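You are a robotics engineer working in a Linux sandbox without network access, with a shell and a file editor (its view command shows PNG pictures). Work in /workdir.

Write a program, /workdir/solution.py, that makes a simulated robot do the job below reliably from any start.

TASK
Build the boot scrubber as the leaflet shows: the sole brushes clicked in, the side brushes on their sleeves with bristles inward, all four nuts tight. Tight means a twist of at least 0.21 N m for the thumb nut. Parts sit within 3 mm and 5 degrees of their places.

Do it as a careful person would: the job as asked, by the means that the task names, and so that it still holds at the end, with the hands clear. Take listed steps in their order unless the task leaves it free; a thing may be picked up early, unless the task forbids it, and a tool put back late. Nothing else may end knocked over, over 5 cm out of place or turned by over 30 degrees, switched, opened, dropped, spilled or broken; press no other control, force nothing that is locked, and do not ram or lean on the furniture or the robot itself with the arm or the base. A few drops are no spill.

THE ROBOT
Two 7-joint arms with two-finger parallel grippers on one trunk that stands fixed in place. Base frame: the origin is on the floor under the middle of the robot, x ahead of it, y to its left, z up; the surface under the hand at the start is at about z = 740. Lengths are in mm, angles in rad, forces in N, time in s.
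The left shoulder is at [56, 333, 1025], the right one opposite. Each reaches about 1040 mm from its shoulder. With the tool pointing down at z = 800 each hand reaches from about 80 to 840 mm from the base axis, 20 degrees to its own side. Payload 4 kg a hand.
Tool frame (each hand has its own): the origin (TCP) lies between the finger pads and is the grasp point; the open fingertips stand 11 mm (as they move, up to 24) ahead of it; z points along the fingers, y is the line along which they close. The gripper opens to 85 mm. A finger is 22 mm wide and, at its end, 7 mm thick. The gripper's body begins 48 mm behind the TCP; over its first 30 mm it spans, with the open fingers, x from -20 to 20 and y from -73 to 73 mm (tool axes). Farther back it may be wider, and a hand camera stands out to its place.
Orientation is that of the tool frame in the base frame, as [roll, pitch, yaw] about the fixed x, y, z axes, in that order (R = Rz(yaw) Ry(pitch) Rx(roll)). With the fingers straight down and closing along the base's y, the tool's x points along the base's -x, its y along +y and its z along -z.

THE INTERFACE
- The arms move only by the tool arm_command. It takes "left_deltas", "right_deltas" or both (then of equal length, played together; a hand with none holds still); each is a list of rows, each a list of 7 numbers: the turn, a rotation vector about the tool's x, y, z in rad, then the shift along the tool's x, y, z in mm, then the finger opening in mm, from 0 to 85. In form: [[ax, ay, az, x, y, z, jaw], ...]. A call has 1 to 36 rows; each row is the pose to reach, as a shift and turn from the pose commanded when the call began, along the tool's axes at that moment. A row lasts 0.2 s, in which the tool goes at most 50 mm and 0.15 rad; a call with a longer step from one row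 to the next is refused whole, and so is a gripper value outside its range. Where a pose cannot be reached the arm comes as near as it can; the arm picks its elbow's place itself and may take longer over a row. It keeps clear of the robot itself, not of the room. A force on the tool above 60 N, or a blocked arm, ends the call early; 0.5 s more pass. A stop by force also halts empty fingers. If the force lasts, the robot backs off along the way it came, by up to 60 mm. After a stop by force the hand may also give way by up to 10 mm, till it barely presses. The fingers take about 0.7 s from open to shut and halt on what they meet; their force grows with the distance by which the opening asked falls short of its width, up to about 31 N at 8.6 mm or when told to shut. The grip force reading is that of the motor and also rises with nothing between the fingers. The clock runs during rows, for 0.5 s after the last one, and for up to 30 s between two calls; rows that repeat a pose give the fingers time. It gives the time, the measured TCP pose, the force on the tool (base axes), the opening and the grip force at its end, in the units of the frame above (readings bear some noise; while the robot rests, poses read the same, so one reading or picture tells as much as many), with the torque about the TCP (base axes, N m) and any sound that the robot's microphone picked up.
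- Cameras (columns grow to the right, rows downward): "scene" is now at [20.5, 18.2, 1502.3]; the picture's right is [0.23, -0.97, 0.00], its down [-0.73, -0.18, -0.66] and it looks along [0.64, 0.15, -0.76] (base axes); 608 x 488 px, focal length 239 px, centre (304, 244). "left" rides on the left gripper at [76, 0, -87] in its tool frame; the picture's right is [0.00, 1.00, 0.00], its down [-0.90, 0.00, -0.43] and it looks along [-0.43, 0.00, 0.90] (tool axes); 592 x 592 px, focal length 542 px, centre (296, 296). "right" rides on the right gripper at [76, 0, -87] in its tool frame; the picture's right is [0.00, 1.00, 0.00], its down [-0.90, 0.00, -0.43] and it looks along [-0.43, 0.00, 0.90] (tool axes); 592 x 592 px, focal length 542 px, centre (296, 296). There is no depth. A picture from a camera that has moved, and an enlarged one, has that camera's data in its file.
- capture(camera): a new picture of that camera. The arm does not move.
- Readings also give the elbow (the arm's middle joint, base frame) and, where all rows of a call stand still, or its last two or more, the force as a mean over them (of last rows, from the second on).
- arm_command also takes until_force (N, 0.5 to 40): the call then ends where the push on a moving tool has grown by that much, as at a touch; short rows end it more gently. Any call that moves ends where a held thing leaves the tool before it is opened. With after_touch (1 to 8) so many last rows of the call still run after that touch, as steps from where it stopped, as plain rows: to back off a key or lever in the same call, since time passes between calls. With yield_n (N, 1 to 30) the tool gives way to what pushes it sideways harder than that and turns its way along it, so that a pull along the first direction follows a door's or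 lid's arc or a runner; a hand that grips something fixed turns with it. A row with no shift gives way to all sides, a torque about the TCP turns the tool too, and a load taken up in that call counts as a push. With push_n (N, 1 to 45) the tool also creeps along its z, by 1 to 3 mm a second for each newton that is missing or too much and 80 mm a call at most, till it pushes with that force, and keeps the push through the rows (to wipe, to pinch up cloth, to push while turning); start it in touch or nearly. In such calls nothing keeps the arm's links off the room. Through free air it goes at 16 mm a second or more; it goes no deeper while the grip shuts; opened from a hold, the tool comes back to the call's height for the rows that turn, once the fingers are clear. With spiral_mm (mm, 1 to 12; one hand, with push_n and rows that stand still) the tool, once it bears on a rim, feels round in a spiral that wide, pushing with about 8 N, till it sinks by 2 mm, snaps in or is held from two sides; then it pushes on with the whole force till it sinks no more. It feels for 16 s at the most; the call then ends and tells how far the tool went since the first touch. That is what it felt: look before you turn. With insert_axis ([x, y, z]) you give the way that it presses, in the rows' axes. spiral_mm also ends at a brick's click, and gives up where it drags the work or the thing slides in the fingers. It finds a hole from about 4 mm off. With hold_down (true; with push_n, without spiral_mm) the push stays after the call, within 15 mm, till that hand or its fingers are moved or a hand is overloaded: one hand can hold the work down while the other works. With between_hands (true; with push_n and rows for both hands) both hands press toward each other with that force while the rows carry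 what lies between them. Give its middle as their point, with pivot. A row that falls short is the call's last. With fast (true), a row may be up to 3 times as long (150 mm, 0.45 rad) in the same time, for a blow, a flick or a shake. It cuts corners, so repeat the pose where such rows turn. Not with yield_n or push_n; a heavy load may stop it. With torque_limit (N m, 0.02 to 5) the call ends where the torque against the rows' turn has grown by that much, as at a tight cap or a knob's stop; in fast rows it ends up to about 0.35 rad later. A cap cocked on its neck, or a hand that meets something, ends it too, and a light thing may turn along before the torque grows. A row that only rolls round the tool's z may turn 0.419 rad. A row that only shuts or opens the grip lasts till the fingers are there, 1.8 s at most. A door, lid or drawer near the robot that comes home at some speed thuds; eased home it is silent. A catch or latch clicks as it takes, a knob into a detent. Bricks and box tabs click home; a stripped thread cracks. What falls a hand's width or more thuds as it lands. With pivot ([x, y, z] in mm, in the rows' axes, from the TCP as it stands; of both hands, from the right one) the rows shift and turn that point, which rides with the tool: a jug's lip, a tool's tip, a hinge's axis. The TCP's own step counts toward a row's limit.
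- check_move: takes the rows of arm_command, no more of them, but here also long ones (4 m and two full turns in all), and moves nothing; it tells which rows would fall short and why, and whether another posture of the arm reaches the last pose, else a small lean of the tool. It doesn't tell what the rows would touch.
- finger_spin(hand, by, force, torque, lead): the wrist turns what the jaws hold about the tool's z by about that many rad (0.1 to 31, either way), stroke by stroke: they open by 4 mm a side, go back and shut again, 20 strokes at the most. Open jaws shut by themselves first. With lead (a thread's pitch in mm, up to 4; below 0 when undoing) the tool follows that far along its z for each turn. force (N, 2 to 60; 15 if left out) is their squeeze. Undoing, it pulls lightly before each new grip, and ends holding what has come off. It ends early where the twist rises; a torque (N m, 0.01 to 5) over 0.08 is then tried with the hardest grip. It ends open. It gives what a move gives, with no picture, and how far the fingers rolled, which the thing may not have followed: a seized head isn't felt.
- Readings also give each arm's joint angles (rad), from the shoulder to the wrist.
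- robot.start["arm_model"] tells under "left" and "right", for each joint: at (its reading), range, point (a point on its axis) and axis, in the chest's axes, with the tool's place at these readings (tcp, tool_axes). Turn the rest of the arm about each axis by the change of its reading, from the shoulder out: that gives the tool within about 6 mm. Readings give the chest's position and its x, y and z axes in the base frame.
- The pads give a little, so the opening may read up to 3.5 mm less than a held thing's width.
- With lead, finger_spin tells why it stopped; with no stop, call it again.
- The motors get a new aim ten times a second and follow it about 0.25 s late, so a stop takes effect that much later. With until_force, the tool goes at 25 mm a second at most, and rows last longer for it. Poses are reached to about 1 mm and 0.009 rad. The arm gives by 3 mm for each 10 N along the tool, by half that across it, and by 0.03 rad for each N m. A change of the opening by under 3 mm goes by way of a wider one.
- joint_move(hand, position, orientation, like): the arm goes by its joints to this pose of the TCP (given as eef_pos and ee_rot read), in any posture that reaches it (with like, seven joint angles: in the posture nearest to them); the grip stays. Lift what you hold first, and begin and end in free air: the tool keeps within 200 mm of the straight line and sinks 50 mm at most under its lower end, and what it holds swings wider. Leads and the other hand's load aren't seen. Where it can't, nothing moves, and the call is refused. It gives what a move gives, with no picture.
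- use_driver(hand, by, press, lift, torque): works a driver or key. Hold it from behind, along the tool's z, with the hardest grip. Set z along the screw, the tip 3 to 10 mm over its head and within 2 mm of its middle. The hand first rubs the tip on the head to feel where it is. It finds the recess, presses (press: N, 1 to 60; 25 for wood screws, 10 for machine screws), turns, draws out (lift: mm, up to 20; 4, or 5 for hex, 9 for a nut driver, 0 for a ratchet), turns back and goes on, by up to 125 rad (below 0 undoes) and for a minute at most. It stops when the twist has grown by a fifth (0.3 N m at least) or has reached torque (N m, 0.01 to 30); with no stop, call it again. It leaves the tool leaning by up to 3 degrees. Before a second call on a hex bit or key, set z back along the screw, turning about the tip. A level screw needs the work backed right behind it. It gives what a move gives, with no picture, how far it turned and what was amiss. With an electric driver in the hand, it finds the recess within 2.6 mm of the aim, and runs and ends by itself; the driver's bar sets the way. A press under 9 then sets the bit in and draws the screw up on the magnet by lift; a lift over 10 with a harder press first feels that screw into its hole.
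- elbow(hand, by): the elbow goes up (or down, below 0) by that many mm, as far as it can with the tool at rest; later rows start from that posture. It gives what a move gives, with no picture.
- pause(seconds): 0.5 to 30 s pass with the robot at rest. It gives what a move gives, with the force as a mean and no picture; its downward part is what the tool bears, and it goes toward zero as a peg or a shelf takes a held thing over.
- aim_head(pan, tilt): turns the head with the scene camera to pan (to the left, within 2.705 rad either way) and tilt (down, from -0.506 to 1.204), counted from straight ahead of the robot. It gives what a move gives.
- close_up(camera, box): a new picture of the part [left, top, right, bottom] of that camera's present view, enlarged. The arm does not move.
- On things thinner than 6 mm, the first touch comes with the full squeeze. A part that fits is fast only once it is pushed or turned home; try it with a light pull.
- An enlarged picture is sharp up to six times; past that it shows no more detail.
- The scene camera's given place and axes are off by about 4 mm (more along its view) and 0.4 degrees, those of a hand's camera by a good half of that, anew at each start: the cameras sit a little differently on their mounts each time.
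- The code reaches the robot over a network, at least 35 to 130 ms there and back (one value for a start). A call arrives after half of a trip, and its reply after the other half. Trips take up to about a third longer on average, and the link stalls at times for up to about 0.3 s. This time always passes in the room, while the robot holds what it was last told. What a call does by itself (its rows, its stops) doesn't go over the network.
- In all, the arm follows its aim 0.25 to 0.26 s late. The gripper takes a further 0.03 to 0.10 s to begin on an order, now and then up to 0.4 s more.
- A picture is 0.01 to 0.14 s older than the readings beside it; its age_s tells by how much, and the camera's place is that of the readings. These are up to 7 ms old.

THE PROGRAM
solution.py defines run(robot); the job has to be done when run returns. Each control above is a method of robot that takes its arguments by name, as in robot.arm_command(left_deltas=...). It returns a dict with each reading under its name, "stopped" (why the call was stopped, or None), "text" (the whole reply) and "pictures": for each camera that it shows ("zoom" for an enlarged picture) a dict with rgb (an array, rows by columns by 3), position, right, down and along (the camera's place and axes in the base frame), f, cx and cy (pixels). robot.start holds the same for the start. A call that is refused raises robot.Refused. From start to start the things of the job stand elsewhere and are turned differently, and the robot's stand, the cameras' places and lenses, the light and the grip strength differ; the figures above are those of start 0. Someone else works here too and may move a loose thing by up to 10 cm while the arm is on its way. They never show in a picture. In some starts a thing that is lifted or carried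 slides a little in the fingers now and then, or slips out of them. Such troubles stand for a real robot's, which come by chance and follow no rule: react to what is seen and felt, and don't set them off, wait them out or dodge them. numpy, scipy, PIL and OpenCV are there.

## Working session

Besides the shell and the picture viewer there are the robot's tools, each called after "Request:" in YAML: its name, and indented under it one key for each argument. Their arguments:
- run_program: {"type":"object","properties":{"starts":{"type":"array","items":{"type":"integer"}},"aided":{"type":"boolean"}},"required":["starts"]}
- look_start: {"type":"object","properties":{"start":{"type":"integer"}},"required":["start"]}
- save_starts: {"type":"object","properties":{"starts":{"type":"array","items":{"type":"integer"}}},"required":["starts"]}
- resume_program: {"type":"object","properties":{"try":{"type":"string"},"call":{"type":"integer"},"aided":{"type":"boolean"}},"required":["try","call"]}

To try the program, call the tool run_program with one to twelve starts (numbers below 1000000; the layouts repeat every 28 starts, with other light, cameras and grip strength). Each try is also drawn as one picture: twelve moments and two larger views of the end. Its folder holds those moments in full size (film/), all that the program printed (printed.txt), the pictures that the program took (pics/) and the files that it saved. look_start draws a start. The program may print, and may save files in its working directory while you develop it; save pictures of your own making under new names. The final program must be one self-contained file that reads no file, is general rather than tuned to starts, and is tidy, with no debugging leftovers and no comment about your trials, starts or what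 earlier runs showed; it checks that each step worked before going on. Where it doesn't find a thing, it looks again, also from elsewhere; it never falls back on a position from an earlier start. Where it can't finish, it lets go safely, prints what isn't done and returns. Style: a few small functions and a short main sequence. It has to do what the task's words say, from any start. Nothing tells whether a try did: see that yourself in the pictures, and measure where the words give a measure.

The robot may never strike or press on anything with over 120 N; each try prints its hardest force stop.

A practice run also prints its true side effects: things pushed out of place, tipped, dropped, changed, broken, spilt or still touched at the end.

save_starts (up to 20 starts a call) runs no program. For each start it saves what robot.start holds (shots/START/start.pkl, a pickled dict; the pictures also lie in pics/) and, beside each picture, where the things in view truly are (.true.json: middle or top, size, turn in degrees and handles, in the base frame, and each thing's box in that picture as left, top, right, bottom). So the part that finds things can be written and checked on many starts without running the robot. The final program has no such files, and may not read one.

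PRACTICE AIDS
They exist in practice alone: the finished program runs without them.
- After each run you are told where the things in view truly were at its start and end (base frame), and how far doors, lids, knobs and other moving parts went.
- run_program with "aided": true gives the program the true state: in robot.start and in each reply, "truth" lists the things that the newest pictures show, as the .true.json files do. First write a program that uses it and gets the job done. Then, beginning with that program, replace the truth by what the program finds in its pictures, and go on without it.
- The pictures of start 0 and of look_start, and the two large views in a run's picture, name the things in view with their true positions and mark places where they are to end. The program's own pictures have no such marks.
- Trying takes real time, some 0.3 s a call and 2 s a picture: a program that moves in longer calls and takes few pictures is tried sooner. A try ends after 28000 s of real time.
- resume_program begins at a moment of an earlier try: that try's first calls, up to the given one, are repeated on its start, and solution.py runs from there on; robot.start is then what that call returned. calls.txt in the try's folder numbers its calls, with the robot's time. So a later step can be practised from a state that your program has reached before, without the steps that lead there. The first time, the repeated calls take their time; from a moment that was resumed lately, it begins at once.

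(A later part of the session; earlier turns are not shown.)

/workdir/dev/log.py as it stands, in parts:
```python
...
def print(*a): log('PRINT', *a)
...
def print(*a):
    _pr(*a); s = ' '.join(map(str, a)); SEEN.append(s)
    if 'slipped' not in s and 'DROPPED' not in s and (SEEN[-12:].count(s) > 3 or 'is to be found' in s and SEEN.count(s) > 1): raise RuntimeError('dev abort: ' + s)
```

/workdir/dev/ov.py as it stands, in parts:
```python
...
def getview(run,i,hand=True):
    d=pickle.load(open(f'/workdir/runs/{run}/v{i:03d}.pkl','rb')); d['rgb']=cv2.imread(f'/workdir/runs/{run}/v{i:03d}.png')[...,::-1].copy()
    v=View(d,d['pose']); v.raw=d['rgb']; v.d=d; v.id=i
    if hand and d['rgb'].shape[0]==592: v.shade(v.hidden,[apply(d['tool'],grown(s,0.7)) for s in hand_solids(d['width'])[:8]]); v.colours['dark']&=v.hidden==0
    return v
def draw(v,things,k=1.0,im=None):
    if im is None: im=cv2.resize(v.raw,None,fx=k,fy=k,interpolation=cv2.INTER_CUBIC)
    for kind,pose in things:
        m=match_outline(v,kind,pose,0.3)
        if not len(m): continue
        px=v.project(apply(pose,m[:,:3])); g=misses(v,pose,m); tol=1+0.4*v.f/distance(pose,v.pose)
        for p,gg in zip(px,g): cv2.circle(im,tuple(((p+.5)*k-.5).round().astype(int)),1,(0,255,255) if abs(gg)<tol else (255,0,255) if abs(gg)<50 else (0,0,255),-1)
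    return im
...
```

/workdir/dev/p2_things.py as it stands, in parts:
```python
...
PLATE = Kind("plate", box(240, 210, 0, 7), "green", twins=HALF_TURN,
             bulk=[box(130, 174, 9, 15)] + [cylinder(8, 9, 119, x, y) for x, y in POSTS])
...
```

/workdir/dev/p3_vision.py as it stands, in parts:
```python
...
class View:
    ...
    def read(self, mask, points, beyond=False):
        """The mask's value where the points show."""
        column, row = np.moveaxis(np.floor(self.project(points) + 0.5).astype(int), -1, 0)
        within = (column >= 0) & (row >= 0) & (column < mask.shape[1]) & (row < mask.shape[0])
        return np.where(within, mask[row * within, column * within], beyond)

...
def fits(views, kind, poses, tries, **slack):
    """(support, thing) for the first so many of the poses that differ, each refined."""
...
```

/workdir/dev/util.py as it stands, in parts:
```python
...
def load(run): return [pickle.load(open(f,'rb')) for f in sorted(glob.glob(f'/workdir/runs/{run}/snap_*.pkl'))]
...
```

```bash
cd /workdir; cat dev/p6_job.py; cat dev/log.py; ls runs/020_start69
```

```text
# ---------------------------------------------------------------- handling

def sight(job, thing, view):
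    """Finds the thing in a hand camera's picture; tells whether it is about where it was taken to be."""
    found = detect(view, thing.kind, (thing.middle[:2] - 40, thing.middle[:2] + 40), 2, rise=1.5, expected=[thing.pose])
    seen = next((one for one in found if min(job.loose, key=one.gap) is thing), None)
    if seen is None:
        raise Trouble(f"a {thing.kind.name} is not where it was")
    if thing.kind is NUT and abs(seen.pose[2, 2]) > 0.9:
        seen.pose = true_side_up(view, seen)
    gap, thing.pose = min(((abs(apply(seen.pose @ twin, thing.kind.body) - thing.solids[0]).max(), seen.pose @ twin)
                           for twin in thing.kind.twins), key=lambda entry: entry[0])
    return gap < 16


def close_in(job, thing, grip):
    """Brings the open fingers round the thing. False if it turned out to lie so that the plan must be made anew."""
    arm = job.use(grip.arm)
    arm.jaw, job.last_handled = grip.hold.opening, thing.middle
    arm.travel(backed(grip.tool(thing)))
    arm.reach(backed(grip.tool(thing)), 5)
    first = arm.look()
    if not sight(job, thing, first) or room_on_way(grip.tool(thing), arm.jaw, job.obstacles(thing)) < 0.5:
        return False
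    arm.reach(backed(grip.tool(thing), 50), 5)
    pose, support = refine([first, arm.look()], thing, reach=3, rise=3)
    if support < 0.5:
        raise Trouble(f"a {thing.kind.name} is not where it was")
    thing.pose = pose
    for back in (42, 0):
        arm.reach(backed(grip.tool(thing), back), 1.2)
    return True


def take(job, thing, grip):
    """Takes the thing up; tells whether it did. If that leads to trouble, the thing is in doubt from then on."""
    arm, kind = grip.arm, thing.kind
    job.refuted.append(thing)
    there = close_in(job, thing, grip)
    if there:
        arm.seize(kind, grip.hold)
    job.refuted.remove(thing)
    if not there:
        return False
    job.loose.remove(thing)
    arm.held, arm.hold = Thing(kind, np.linalg.inv(grip.hold.tool)), grip.hold
    if job.over_plate(thing) and arm.feel(arm.lifted(arm.pose), 25, 10, yield_n=3):
        arm.grip(grip.hold.opening)
        raise Trouble(f"a {kind.name} is caught on the scrubber")
    arm.rise()
    return True


def check_hold(arm):
    """Measures how the thing sits in the fingers."""
    def place(numbers, _):
        return arm.pose @ frame(numbers[:3], numbers[3:]) @ arm.held.pose

    view, spread = arm.look(), np.array([1, 0.2, 1, 0.003, 0.015, 0.003]) / 3
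    tried = [fit_outline([view], arm.held.kind, place, spread * reach, reach) for reach in (3, 14)]
    numbers, support = tried[int(tried[1][1] > tried[0][1] + 0.04)]
    if support < 0.5 or abs(arm.read("width") - arm.hold.width) > 3:
        raise Trouble(f"a {arm.held.kind.name} has shifted too far in the fingers")
    arm.held.pose = frame(numbers[:3], numbers[3:]) @ arm.held.pose


def let_go(arm):
    arm.grip(arm.hold.opening)
    arm.rise()


def set_down(job, spot, grip):
    arm, tool = grip.arm, grip.tool(spot)
    arm.travel(tool)
    if not arm.feel(raised(tool, 6), 25, 6):
        arm.feel(raised(tool, -12), 6, 3)
    job.loose.append(spot)
    let_go(arm)


def relay(job, thing, **wishes):
    """Moves a thing to a better spot; tells whether there was one."""
    plan = relay_plan(job, thing, **wishes)
    if plan and take(job, thing, plan[0]):
        set_down(job, *plan[1:])
    return bool(plan)


def insert(job, place, grip):
    """Brings the held part down on its place. It is let go only once it is there."""
    arm, kind = grip.arm, place.kind

    def tool(height):
        return job.at(place, height).pose @ grip.twin @ np.linalg.inv(arm.held.pose)

    def height():
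        return (arm.pose @ arm.held.pose)[2, 3] - job.at(place).pose[2, 3]

    def lower(to, speed, force):
        return height() > to + 1 and arm.feel(raised(arm.pose, to - height()), speed, force, yield_n=2)

    arm.heard = ""
    for _ in range(3):
        arm.travel(tool(0))
        check_hold(arm)
        arm.reach(tool(kind.entry + 4), 0.8)
        for _ in range(2):
            if not (lower(max(kind.entry - 10, kind.let_go), 6, 7) or lower(kind.let_go + 5, 25, 9) or lower(-8, 6, 6)):
                raise Trouble(f"a {kind.name} found nothing to rest on")
            for feeling_round in (False, True):
                if feeling_round:
                    arm.play([np.zeros(6)] * 3, push_n=10 if kind is SOLE else 6, spiral_mm=4)
                if "snap" in arm.heard if kind is SOLE else height() < kind.let_go + 2.5:
                    return let_go(arm)
    raise Trouble(f"a {kind.name} would not go into its place")


def confirm(job, place, arm):
    """Looks that a part sits in its place, and returns it."""
    tool = arm.viewpoint(job.at(place).middle, heading_and_lean(arm.pose)[0], 250)
    if tool is not None:
        arm.travel(tool)
    view = arm.look()
    part = seated(job, place, view)
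    if part is None:
        raise Trouble(f"a {place.kind.name} is not in its place")
    if place not in job.filled:
        job.filled.append(place)
    if not plate_unmoved(job, view):
        measure_plate(job)
    return part


def cheapest(grips):
    return min(filter(None, grips), key=lambda grip: grip.cost + grip.hold.cost, default=None)


def press_home(job, place):
    """Presses on a sole brush that has fallen into its frame; tells whether it then sits as low as it should."""
    sole = job.at(place)
    grip = cheapest(best_grip(arm, sole, SOLE.holds[0], job.obstacles(), False) for arm in job.arms)
    if grip is None:
        return False
    arm = job.use(grip.arm)
    tool = grip.tool(sole)
    tool[2, 3] = sole.cloud[:, 2].max() + fingertip(4)
    arm.jaw = 4
    arm.travel(tool)
    pressed = not arm.feel(raised(tool, 8), 25, 6) and arm.feel(raised(tool, -10), 5, 10)
    home = pressed and arm.pose[2, 3] < tool[2, 3] + 1.5
    arm.rise()
    return home


def bring_plate_near(job):
    """One step toward having the plate within reach: clears its way, or draws it by its middle frame."""
    shift, in_way = pull_plan(job)
    if in_way:
        swept = [job.plate.cloud + share * shift[:3, 3] for share in (0.5, 1, 1.2)]
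        if not any(relay(job, thing, keep_free=swept) for thing in in_way):
            raise Trouble("the plate's way can't be cleared")
        return
    handle = job.at(PLACES[1]) if PLACES[1] in job.filled else Thing(FRAME, job.plate.pose)
    posts = np.vstack([apply(job.plate.pose, filled(post)) for post in PLATE.bulk[1:]])
    obstacles = np.vstack([posts, *[thing.cloud for thing in job.loose + job.fixtures]])
    grips = [best_grip(arm, handle, hold, obstacles, True) for hold, arm in product(handle.kind.holds[:9], job.arms)]
    grip = cheapest(grip for grip in grips if grip and grip.arm.strain(shift @ grip.tool(handle)) < np.inf)
    if grip is None:
        raise Trouble("no hand can draw the plate")
    arm, tool = job.use(grip.arm), grip.tool(handle)
    arm.jaw, job.surveyed = grip.hold.opening, False
    arm.travel(backed(tool))
    if not plate_unmoved(job, arm.look()) and not job.doubt:
        raise Trouble("the plate is not where it was")
    arm.reach(tool)
    arm.seize(handle.kind, grip.hold)
    arm.feel(shift @ arm.pose, 25, 30)
    arm.grip(grip.hold.opening)
    arm.rise()


def advance(job, kind):
    """One step toward fitting a part of this kind. One that lies on the plate or stands on end comes first."""
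    places = job.open_places(kind)
    things = [thing for thing in job.loose if thing.kind is kind]
    if len(things) < len(places):
        return search(job, kind)
    urgent = [thing for thing in things if job.over_plate(thing) or thing.cloud[:, 2].max() > TABLE + 100]
    if not urgent and plate_strain(job, job.plate.pose) == np.inf:
        return bring_plate_near(job)
    things = urgent or things
    plans = [(plan, thing, place) for thing, place in product(things, places)
             if (plan := direct_plan(job, thing, place, job.obstacles(thing)))]
    if plans:
        (_, pick, put), thing, place = min(plans, key=lambda entry: entry[0][0])
        if take(job, thing, pick):
            insert(job, place, put)
            confirm(job, place, put.arm)
    elif not any(relay(job, thing, places=places) for thing in things):
        neighbours = [other for other in job.loose if 0 < other.gap(things[0]) < 130]
        if not any(relay(job, other, keep_free=[grown(things[0].cloud, 40)]) for other in neighbours):
            raise Trouble(f"no hand can get at a {kind.name}")


def tighten(job, place):
    grip = cheapest(best_grip(arm, job.at(place, NUT.let_go), NUT.holds[0], job.obstacles(), False) for arm in job.arms)
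    if grip is None:
        return bring_plate_near(job)
    arm = job.use(grip.arm)
    arm.jaw = grip.hold.opening
    nut, seat = confirm(job, place, arm), job.at(place)
    tool = raised(grip.tool(seat), np.clip(nut.middle[2] - seat.middle[2], 0, NUT.let_go - 1) + 1.5)
    job.use(arm).travel(tool)
    arm.reach(tool)
    while "stopped:" not in arm.reply["text"] and arm.pose[2, 3] > grip.tool(seat)[2, 3] - 2:
        arm.call("finger_spin", hand=arm.side, by=31, lead=THREAD_PITCH, torque=NUT_TORQUE)
    arm.jaw, twisted = arm.read("width"), "rose to the torque" in arm.reply["text"]
    arm.rise()
    if not twisted or confirm(job, place, arm).middle[2] > seat.middle[2] + 4.5:
        raise Trouble("a nut would not tighten")
    job.tight.append(place)


def recover(job):
    """Frees the hands and looks at the whole table anew."""
    for arm in job.arms:
        if arm.held:
            found = find_spot(job, Thing(arm.held.kind, arm.pose @ arm.held.pose),
                              lambda holds_here: [Grip(0, arm, arm.hold, None)] * (arm.hold in holds_here), job.obstacles())
            if not found:
                raise Trouble(f"there is no room to put a {arm.held.kind.name} down")
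            set_down(job, *found[1:])
        elif arm.jaw == 0:
            arm.grip(min(arm.read("width") + 13, 85))
    survey(job)


def persist(job, finished, step, *arguments):
    """Repeats a step till its aim is reached, looking at the whole table anew after any trouble."""
    troubles, job.doubt, deadline = [], 0, job.clock() + PATIENCE
    while not finished():
        if job.clock() > deadline:
            raise Trouble("the job is not getting on")
        try:
            step(job, *arguments) if job.surveyed else recover(job)
        except Trouble as trouble:
            print("trouble:", trouble)
            troubles.append(str(trouble))
            job.surveyed, job.doubt = False, min(troubles.count(str(trouble)), 4)


def leave(arm):
    """Lets down whatever the hand still holds, and takes the arm out of the way."""
    with suppress(Trouble):
        if arm.held:
            arm.feel(raised(arm.pose, TABLE - arm.pose[2, 3]), 25, 6)
            let_go(arm)
    with suppress(Trouble):
        arm.park()


def run(robot):
    job = Job(robot)
    try:
        for arm in job.arms:
            persist(job, lambda: arm.calibrated, calibrate_hand, arm)
        job.surveyed = False
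        for count, place in enumerate(PLACES):
            persist(job, lambda: len(job.filled) > count, advance, place.kind)
        for place in PLACES[-4:]:
            persist(job, lambda: place in job.tight, tighten, place)
        print("The boot scrubber is built.")
    except Trouble:
        print("Not fitted:", [place.kind.name for place in job.open_places()], "- nuts not tight:", 4 - len(job.tight))
    for arm in job.arms:
        leave(arm)


# ---- DEV HOOKS
import pickle, time, builtins, traceback, os
np.set_printoptions(precision=2, suppress=True, linewidth=200)
LOG = open('log.txt', 'w'); ST = dict(n=0, clock=0, depth=0, truth={})
def log(*a):
    LOG.write(f"{ST['clock']:7.1f} " + ' ' * ST['depth'] + ' '.join(str(x) for x in a) + '\n'); LOG.flush()
def pz(p):
    if p[2, 2] < -0.3:
        h, l = heading_and_lean(p); return f"{p[:3,3].round(1)} h{np.degrees(h):.1f} l{np.degrees(l).round(1)}"
    return f"{p[:3,3].round(2)} y{np.degrees(np.arctan2(-p[0,1],p[1,1])):.2f} t{np.degrees(np.arccos(min(1,p[2,2]))):.0f}"
def show(a):
    if isinstance(a, Thing): return f"<{a.kind.name} {pz(a.pose)}>"
    if isinstance(a, Grip): return f"<{a.arm.side} c{a.cost:.1f} hold {pz(a.hold.tool)}>"
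    if isinstance(a, Arm): return a.side
    if isinstance(a, Kind): return a.name
    return ''
def traced(name):
    f = globals()[name]
    def g(*a, **k):
        log('>', name, *[s for s in map(show, a) if s]); ST['depth'] += 1; t = time.process_time()
        try: r = f(*a, **k)
        except Trouble as e:
            if not hasattr(e, 'logged'): log('!! TROUBLE', e); e.logged = 1
            raise
        finally: ST['depth'] -= 1
        if name in ('survey', 'search'):
            j = a[0]; pk = lambda ts: [(t.kind.name, t.pose) for t in ts]
            pickle.dump(dict(plate=j.plate.pose, fixtures=pk(j.fixtures), loose=pk(j.loose), filled=[PLACES.index(p) for p in j.filled], extent=j.extent, clutter=j.clutter), open(f"job{ST['clock']:.0f}.pkl", 'wb'))
            odd = {(t['name'][:9], tuple(t['centre']), t['tilt']) for t in ST.get('lasttruth') or [] if t['name'] in ('sole brush', 'side brush', 'thumb nut', 'spacer sleeve') and t['tilt'] > 2}
            if odd: log('  truth odd', odd)
        if name == 'survey':
            for t in [a[0].plate] + a[0].fixtures + a[0].loose: log('   ', show(t))
            log('extent', a[0].extent.ravel(), 'filled', len(a[0].filled))
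        if name in ('measure_plate', 'calibrate_hand'): log('    plate', pz(a[0].plate.pose))
        if name == 'check_hold': log('    held dev', (a[0].held.pose @ a[0].hold.tool)[:3, 3], np.degrees(cv2.Rodrigues((a[0].held.pose @ a[0].hold.tool)[:3, :3])[0].ravel()))
        return r
    globals()[name] = g
for _n in 'survey search calibrate_hand measure_plate plate_unmoved take check_hold set_down relay insert confirm bring_plate_near tighten press_home'.split():
    if _n in globals(): traced(_n)
_vi = View.__init__
def _view(self, picture, pose):
    _vi(self, picture, pose); ST['n'] += 1; self.id = ST['n']
    cv2.imwrite(f'v{self.id:03d}.png', picture['rgb'][..., ::-1])
    pickle.dump(dict(pose=pose, f=picture['f'], cx=picture['cx'], cy=picture['cy'], tool=ST.get('tool'), width=ST.get('width'), truth=ST.get('lasttruth')), open(f'v{self.id:03d}.pkl', 'wb'))
View.__init__ = _view
_fo = fit_outline; FITS = []
def fit_outline(views, kind, place, spread, reach):
    n, sup = _fo(views, kind, place, spread, reach)
    FITS.append(dict(ids=[v.id for v in views], kind=kind.name, poses=[place(n, v) for v in views], cams=[v.pose for v in views], sup=sup, det=ST.get('det')))
    if not ST.get('det'): log('  fit', kind.name, [v.id for v in views], f'sup {sup:.2f}', np.array(n).round(3).tolist())
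    return n, sup
_de = detect
def detect(view, kind, *a, **k):
    ST['det'] = 1; i = len(FITS); r = _de(view, kind, *a, **k); ST['det'] = 0
    log('  detect', kind.name, view.id, len(r), sorted([round(float(f['sup']), 2) for f in FITS[i:]])[::-1]); return r
_ds = detect_stray
def detect_stray(views, kind, *a, **k):
    pickle.dump(dict(spot=a[0], known=[(t.kind.name, t.pose) for t in a[1]], hidden=[v.hidden for v in views]), open(f'stray{views[0].id}.pkl', 'wb'))
    ST['det'] = 1; i = len(FITS); t = time.process_time(); r = _ds(views, kind, *a, **k); ST['det'] = 0
    log('  stray', kind.name, [v.id for v in views], show(r), sorted([round(float(f['sup']), 2) for f in FITS[i:]])[::-1], f'{time.process_time()-t:.0f}s'); return r
class Spy:
    def __init__(s, r): s.r = r; s.start = r.start; s.Refused = r.Refused; s.k = 0
    def __getattr__(s, name):
        def f(**k):
            r = getattr(s.r, name)(**k); s.k += 1
            if r.get('clock') is not None: ST['clock'] = r['clock']; ST['last'] = r
            side = k.get('hand') or next((x[:-7] for x in k if x.endswith('_deltas')), None)
            if name == 'capture':
                ST['lasttruth'] = r.get('truth'); c = k['camera']; l = ST.get('last')
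                if c != 'scene': ST['tool'] = frame(l[c + '_eef_pos'], Rotation.from_euler('xyz', l[c + '_ee_rot']).as_rotvec()); ST['width'] = l[c + '_width']
            extra = [l.replace('the force on the tool changed by as much as was asked','force').split('; the commanded')[0][:170] for l in r['text'].split('\n') if (l.startswith(('stop', 'heard', 'the ', 'fingers', 'strokes')) or 'short' in l) and not l.startswith('stops so far')]
            if side:
                p = frame(r[side + '_eef_pos'], Rotation.from_euler('xyz', r[side + '_ee_rot']).as_rotvec())
                log(f'. #{s.k}', side[0], name[:5], len(k.get(side + '_deltas', [])), {a: b for a, b in k.items() if a in ('until_force', 'push_n')} or '', pz(p), 'F', r[side + '_contact_force'], 'w', r[side + '_width'], 'q', np.round(r[side + '_joint angles'], 1).tolist(), *extra)
            elif extra and name == 'pause': log('. pause', *extra)
            return r
        return f
_run = run
def print(*a): log('PRINT', *a)
def run(robot):
    try: _run(Spy(robot))
    except Exception: log(traceback.format_exc()); builtins.print(traceback.format_exc()[-600:])
    finally: pickle.dump(FITS, open('fits.pkl', 'wb')); log('cpu', time.process_time())
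_pr = print; SEEN = []
def print(*a):
    _pr(*a); s = ' '.join(map(str, a)); SEEN.append(s)
    if 'slipped' not in s and 'DROPPED' not in s and (SEEN[-12:].count(s) > 3 or 'is to be found' in s and SEEN.count(s) > 1): raise RuntimeError('dev abort: ' + s)
calls.txt
film
film.png
fits.pkl
log.txt
pics
printed.txt
solution.py
v001.pkl
v001.png
v002.pkl
v002.png
v003.pkl
v003.png
v004.pkl
v004.png
v005.pkl
v005.png
v006.pkl
v006.png
v007.pkl
v007.png
v008.pkl
v008.png
v009.pkl
v009.png
v010.pkl
v010.png
v011.pkl
v011.png
v012.pkl
v012.png
v013.pkl
v013.png
v014.pkl
v014.png
v015.pkl
v015.png
v016.pkl
v016.png
v017.pkl
v017.png
v018.pkl
v018.png
v019.pkl
v019.png
v020.pkl
v020.png
v021.pkl
v021.png
v022.pkl
v022.png
v023.pkl
v023.png
v024.pkl
v024.png
```

```bash
cd /workdir; cat runs/020_start69/log.txt | cut -c1-200 | head -40; cat dev/ov.py; cat dev/ts.py
```

```text
    2.1 > survey
    3.9  . #4 l arm_c 1  [ 505.3  398.1 1024.3] h-0.0 l[-0.  0.] F [-0.3, -0.5, 0.9] w 85.0 q [0.5, 0.5, 0.9, 1.5, -0.4, 1.4, -2.6]
    5.7  . #6 l arm_c 1  [ 479.9  398.  1023.6] h-0.0 l[-0.  -0.1] F [0.2, -0.4, -0.6] w 85.0 q [0.5, 0.4, 1.0, 1.6, -0.3, 1.3, -2.6]
    7.5  . #8 l arm_c 1  [ 480.2  398.1 1024. ] h-0.0 l[-0.  0.] F [-1.0, -0.3, -0.4] w 85.0 q [0.5, 0.4, 1.0, 1.6, -0.3, 1.3, -2.6]
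    9.4  . #10 l arm_c 1  [ 480.2  398.1 1024. ] h-0.0 l[-0.  0.] F [0.7, -0.4, -0.1] w 85.0 q [0.5, 0.4, 1.0, 1.6, -0.3, 1.3, -2.6]
   14.8  . #12 l arm_c 19  [399.5 639.6 999.9] h-137.6 l[-0.2 -0.2] F [-0.6, -0.4, 0.7] w 85.0 q [-0.4, 0.4, 0.5, 1.5, -0.2, 1.3, 0.2]
   16.6  . #14 l arm_c 1  [ 400.3  640.2 1000.5] h-137.5 l[-0.1 -0.2] F [-0.3, 0.0, 0.5] w 85.0 q [-0.4, 0.4, 0.5, 1.5, -0.2, 1.3, 0.2]
   19.5  . #17 r arm_c 1  [458.  -41.3 981.6] h-0.0 l[-0.  0.] F [0.0, 0.8, -0.7] w 85.4 q [0.4, 0.5, -0.3, 1.4, 0.2, 1.2, 2.4]
   27.1  . #19 r arm_c 30  [ 400.3 -640.5  999.6] h137.6 l[ 0.1 -0.1] F [0.1, -0.2, 0.6] w 85.4 q [-0.3, 0.4, 0.7, 1.5, -0.3, 1.3, 0.3]
   30.4  . #21 r joint 0  [ 400.  -640.1  999.6] h137.5 l[ 0.1 -0.2] F [0.3, -0.8, 0.3] w 85.4 q [-0.6, 0.4, 0.1, 1.5, -0.1, 1.2, 0.1]
   31.5    detect plate 2 0 [0.51, 0.5, 0.46, 0.41, 0.37]
   34.5    detect plate 4 0 [0.52, 0.52, 0.45, 0.33, 0.3]
   37.6    detect plate 6 0 [0.58, 0.5, 0.44, 0.37, 0.29]
   37.6  !! TROUBLE the plate is not to be seen
   37.6 PRINT trouble: the plate is not to be seen
   40.4 > survey
   41.6    detect plate 8 0 [0.52, 0.5, 0.47, 0.36, 0.28]
   44.7    detect plate 10 0 [0.53, 0.52, 0.46, 0.34, 0.3]
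   47.9    detect plate 12 0 [0.58, 0.52, 0.44, 0.36, 0.29]
   47.9  !! TROUBLE the plate is not to be seen
   47.9 PRINT trouble: the plate is not to be seen
   50.9 > survey
   52.1    detect plate 14 0 [0.51, 0.5, 0.45, 0.42, 0.36]
   55.1    detect plate 16 0 [0.52, 0.52, 0.45, 0.32, 0.21]
   58.3    detect plate 18 0 [0.59, 0.5, 0.44, 0.36, 0.29]
   58.3  !! TROUBLE the plate is not to be seen
   58.3 PRINT trouble: the plate is not to be seen
   61.2 > survey
   62.5    detect plate 20 0 [0.51, 0.51, 0.46, 0.42, 0.36]
   65.7    detect plate 22 0 [0.52, 0.52, 0.46, 0.33, 0.21]
   69.1    detect plate 24 0 [0.61, 0.5, 0.44, 0.36, 0.29]
   69.1  !! TROUBLE the plate is not to be seen
   69.1 PRINT trouble: the plate is not to be seen
   69.1 Traceback (most recent call last):
  File "solution.py", line 1261, in persist
    step(job, *arguments) if job.surveyed else recover(job)
                                               ~~~~~~~^^^^^
  File "solution.py", line 1251, in recover
    survey(job)
    ~~~~~~^^^^^
"""ov.py run id... : overlay the logged fits on the views"""
import sys,pickle
exec(''.join(open(f'/workdir/dev/{f}.py').read() for f in('p1_geom','p2_things','p3_vision','p4_arm')))
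sys.path.insert(0,'/workdir/dev'); from util import sheet
np.set_printoptions(precision=2,suppress=True,linewidth=200)
KINDS={k.name:k for k in (PLATE,BOARD,LEAFLET,SOLE,SLEEVE,SIDE,NUT)}
def getview(run,i,hand=True):
    d=pickle.load(open(f'/workdir/runs/{run}/v{i:03d}.pkl','rb')); d['rgb']=cv2.imread(f'/workdir/runs/{run}/v{i:03d}.png')[...,::-1].copy()
    v=View(d,d['pose']); v.raw=d['rgb']; v.d=d; v.id=i
    if hand and d['rgb'].shape[0]==592: v.shade(v.hidden,[apply(d['tool'],grown(s,0.7)) for s in hand_solids(d['width'])[:8]]); v.colours['dark']&=v.hidden==0
    return v
def draw(v,things,k=1.0,im=None):
    if im is None: im=cv2.resize(v.raw,None,fx=k,fy=k,interpolation=cv2.INTER_CUBIC)
    for kind,pose in things:
        m=match_outline(v,kind,pose,0.3)
        if not len(m): continue
        px=v.project(apply(pose,m[:,:3])); g=misses(v,pose,m); tol=1+0.4*v.f/distance(pose,v.pose)
        for p,gg in zip(px,g): cv2.circle(im,tuple(((p+.5)*k-.5).round().astype(int)),1,(0,255,255) if abs(gg)<tol else (255,0,255) if abs(gg)<50 else (0,0,255),-1)
    return im
if __name__=='__main__':
    run=sys.argv[1]; F=pickle.load(open(f'/workdir/runs/{run}/fits.pkl','rb')); ims=[]
    for a in sys.argv[2:]:
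        i=int(a); v=getview(run,i); th=[]
        for f in F:
            if i in f['ids'] and (not f['det'] or f['sup']>.5): th.append((KINDS[f['kind']],f['poses'][f['ids'].index(i)]))
        im=draw(v,th); cv2.putText(im,a,(4,16),0,.6,(255,0,0),2); ims.append(im)
    sheet(ims,'ov',min(3,len(ims)))
"""ts.py run...: find_parts on the saved survey views; prints what disagrees with the truth"""
import sys,glob,time; runs=sys.argv[1:]; sys.argv=['x']
exec(open('/workdir/dev/ov.py').read().split("if __name__")[0]); exec(open('/workdir/dev/p5_plan.py').read())
KN={'sole brush':SOLE,'spacer sleeve':SLEEVE,'side brush':SIDE,'thumb nut':NUT}
MID={SOLE:(0,0,22.5),SLEEVE:(0,0,25),SIDE:(0,0,22),NUT:(0,0,8)}
def rank(t): return int(np.argmin([min(np.linalg.norm((r@w)[2,:3]-t.pose[2,:3]) for w in t.kind.twins) for r in t.kind.rests]))
for spec in runs:
    run,ids=spec.split(':')
    F=pickle.load(open(f'/workdir/runs/{run}/fits.pkl','rb'))
    for i in map(int,ids.split(',')):
        v=getview(run,i); v.pose=[f for f in F if f['ids']==[i]][-1]['cams'][0]; t0=time.time()
        job=Job.__new__(Job); job.arms=[]; job.loose=[]; job.refuted=[]; job.filled=[]
        job.plate=detect(v,PLATE,WORK_AREA,1,1.)[0]; job.fixtures=detect(v,LEAFLET,WORK_AREA,1,.1)+detect(v,BOARD,WORK_AREA,1,.1)
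        find_parts(job,v); T=[t for t in v.d['truth'] if t['name'] in KN]; out=[]
        for th in job.loose:
            m=apply(th.pose,MID[th.kind]); e=min([np.linalg.norm(m-t['centre']) for t in T if KN[t['name']] is th.kind],default=999)
            if e>7 or rank(th): out.append(f'{th.kind.name[:4]}{m.round()}r{rank(th)}e{e:.0f}')
        miss=[(t['name'][:8],t['centre'],t['tilt']) for t in T if not any(np.linalg.norm(apply(th.pose,MID[th.kind])-t['centre'])<20 for th in job.loose)]
        print(run,i,f'{time.time()-t0:.0f}s',len(job.fixtures),len(job.loose),*out,'MISS' if miss else '',*miss,flush=True)
```

View /workdir/runs/020_start69/v002.png

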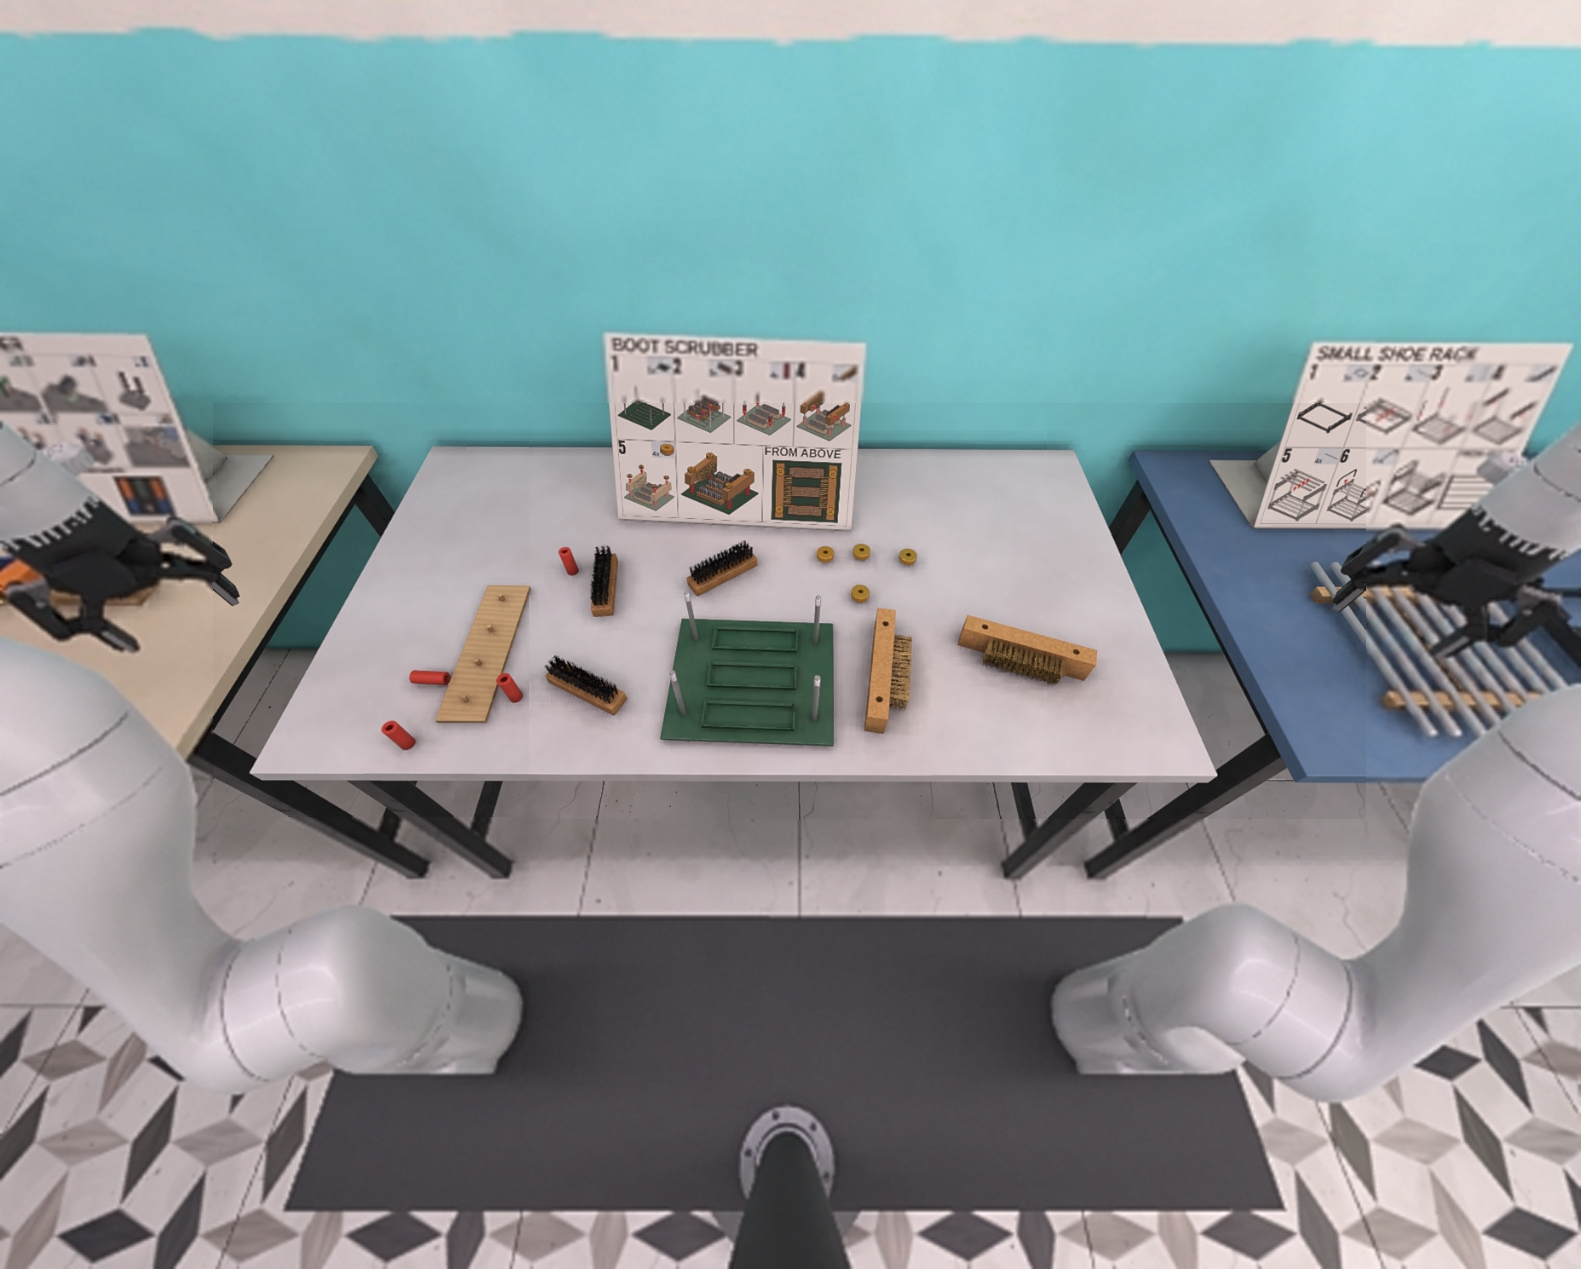

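```bash
cd /workdir; cat > /tmp/a.py <<'E'
import sys; sys.argv=['x']
exec(open('/workdir/dev/ov.py').read().split("if __name__")[0])
run='020_start69'
F=pickle.load(open(f'/workdir/runs/{run}/fits.pkl','rb'))
v=getview(run,2)
print([t for t in v.d['truth'] if 'plate' in t['name']])
for f in F:
    if f['ids']==[2]: print(f['sup'], f['poses'][0][:3,3], np.degrees(np.arctan2(f['poses'][0][1,0],f['poses'][0][0,0])))
best=max([f for f in F if f['ids']==[2]],key=lambda f:f['sup'])
im=draw(v,[(PLATE,best['poses'][0])],3)[1700:2350,1900:2600]
g=cv2.resize(np.uint8(v.colours['green'])*255,None,fx=3,fy=3,interpolation=0)[1700:2350,1900:2600]
cv2.imwrite('pics/a.png',np.hstack([im[...,::-1],np.dstack([g]*3)]))
hsv=cv2.cvtColor(cv2.GaussianBlur(v.rgb,(0,0),.7),cv2.COLOR_RGB2HSV)
print(hsv[640:740:10,680:830:20])
E
python /tmp/a.py
```

```text
[{'name': 'scrubber plate', 'centre': [487.0, 53.0, 799.0], 'size': [240.0, 210.0, 119.0], 'yaw': -92.0, 'tilt': 0, 'foot_top_z': [740.0, 859.0]}]
0.5086206896551724 [482.07  56.41 734.5 ] 87.78939900288705
0.4576271186440678 [456.66  43.84 739.93] 177.85622948818724
0.4067796610169492 [458.75  69.24 738.47] -2.2127541174185015
0.3706896551724138 [481.56  86.33 738.18] 87.75264822833651
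0.5 [494.48  42.41 740.  ] -2.1769061395569467
[[[144.21   0.34   0.43]
  [143.41   0.35   0.39]
  [144.58   0.39   0.39]
  [144.13   0.37   0.44]
  [143.76   0.36   0.44]
  [145.85   0.4    0.43]
  [144.03   0.35   0.34]
  [144.38   0.34   0.37]]

 [[143.54   0.38   0.43]
  [141.61   0.32   0.45]
  [142.98   0.36   0.33]
  [142.98   0.46   0.25]
  [142.38   0.44   0.25]
  [142.91   0.47   0.28]
  [144.78   0.37   0.37]
  [143.83   0.34   0.44]]

 [[143.05   0.35   0.45]
  [142.1    0.35   0.45]
  [143.36   0.34   0.41]
  [145.36   0.39   0.4 ]
  [143.12   0.35   0.42]
  [144.1    0.35   0.43]
  [144.25   0.4    0.43]
  [143.9    0.37   0.44]]

 [[140.86   0.32   0.47]
  [144.13   0.35   0.44]
  [143.71   0.35   0.4 ]
  [143.06   0.35   0.4 ]
  [145.04   0.37   0.38]
  [145.22   0.4    0.36]
  [139.17   0.31   0.4 ]
  [145.81   0.37   0.44]]

 [[142.14   0.33   0.46]
  [145.57   0.39   0.43]
  [144.32   0.37   0.42]
  [146.31   0.37   0.43]
  [145.92   0.38   0.44]
  [147.71   0.37   0.44]
  [141.3    0.29   0.4 ]
  [134.28   0.09   0.67]]

 [[140.45   0.19   0.48]
  [145.12   0.37   0.45]
  [142.11   0.37   0.36]
  [142.51   0.33   0.35]
  [141.72   0.34   0.33]
  [140.92   0.35   0.31]
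  [141.04   0.32   0.42]
  [141.36   0.24   0.45]]

 [[149.85   0.08   0.5 ]
  [145.35   0.38   0.42]
  [143.71   0.36   0.4 ]
  [145.22   0.37   0.38]
  [142.45   0.33   0.4 ]
  [143.88   0.35   0.4 ]
  [142.16   0.32   0.44]
  [143.65   0.31   0.43]]

 [[147.38   0.15   0.38]
  [144.4    0.35   0.36]
  [143.44   0.34   0.41]
  [143.87   0.36   0.41]
  [142.67   0.32   0.41]
  [141.83   0.33   0.38]
  [142.95   0.32   0.4 ]
  [141.29   0.31   0.42]]

 [[145.71   0.36   0.42]
  [145.56   0.36   0.37]
  [143.12   0.37   0.43]
  [145.2    0.35   0.44]
  [143.88   0.35   0.44]
  [144.08   0.35   0.43]
  [142.06   0.31   0.41]
  [142.84   0.32   0.41]]

 [[145.74   0.35   0.45]
  [142.62   0.34   0.41]
  [144.03   0.34   0.33]
  [142.61   0.35   0.31]
  [142.69   0.36   0.29]
  [143.86   0.42   0.26]
  [144.54   0.34   0.41]
  [143.09   0.32   0.45]]]
```

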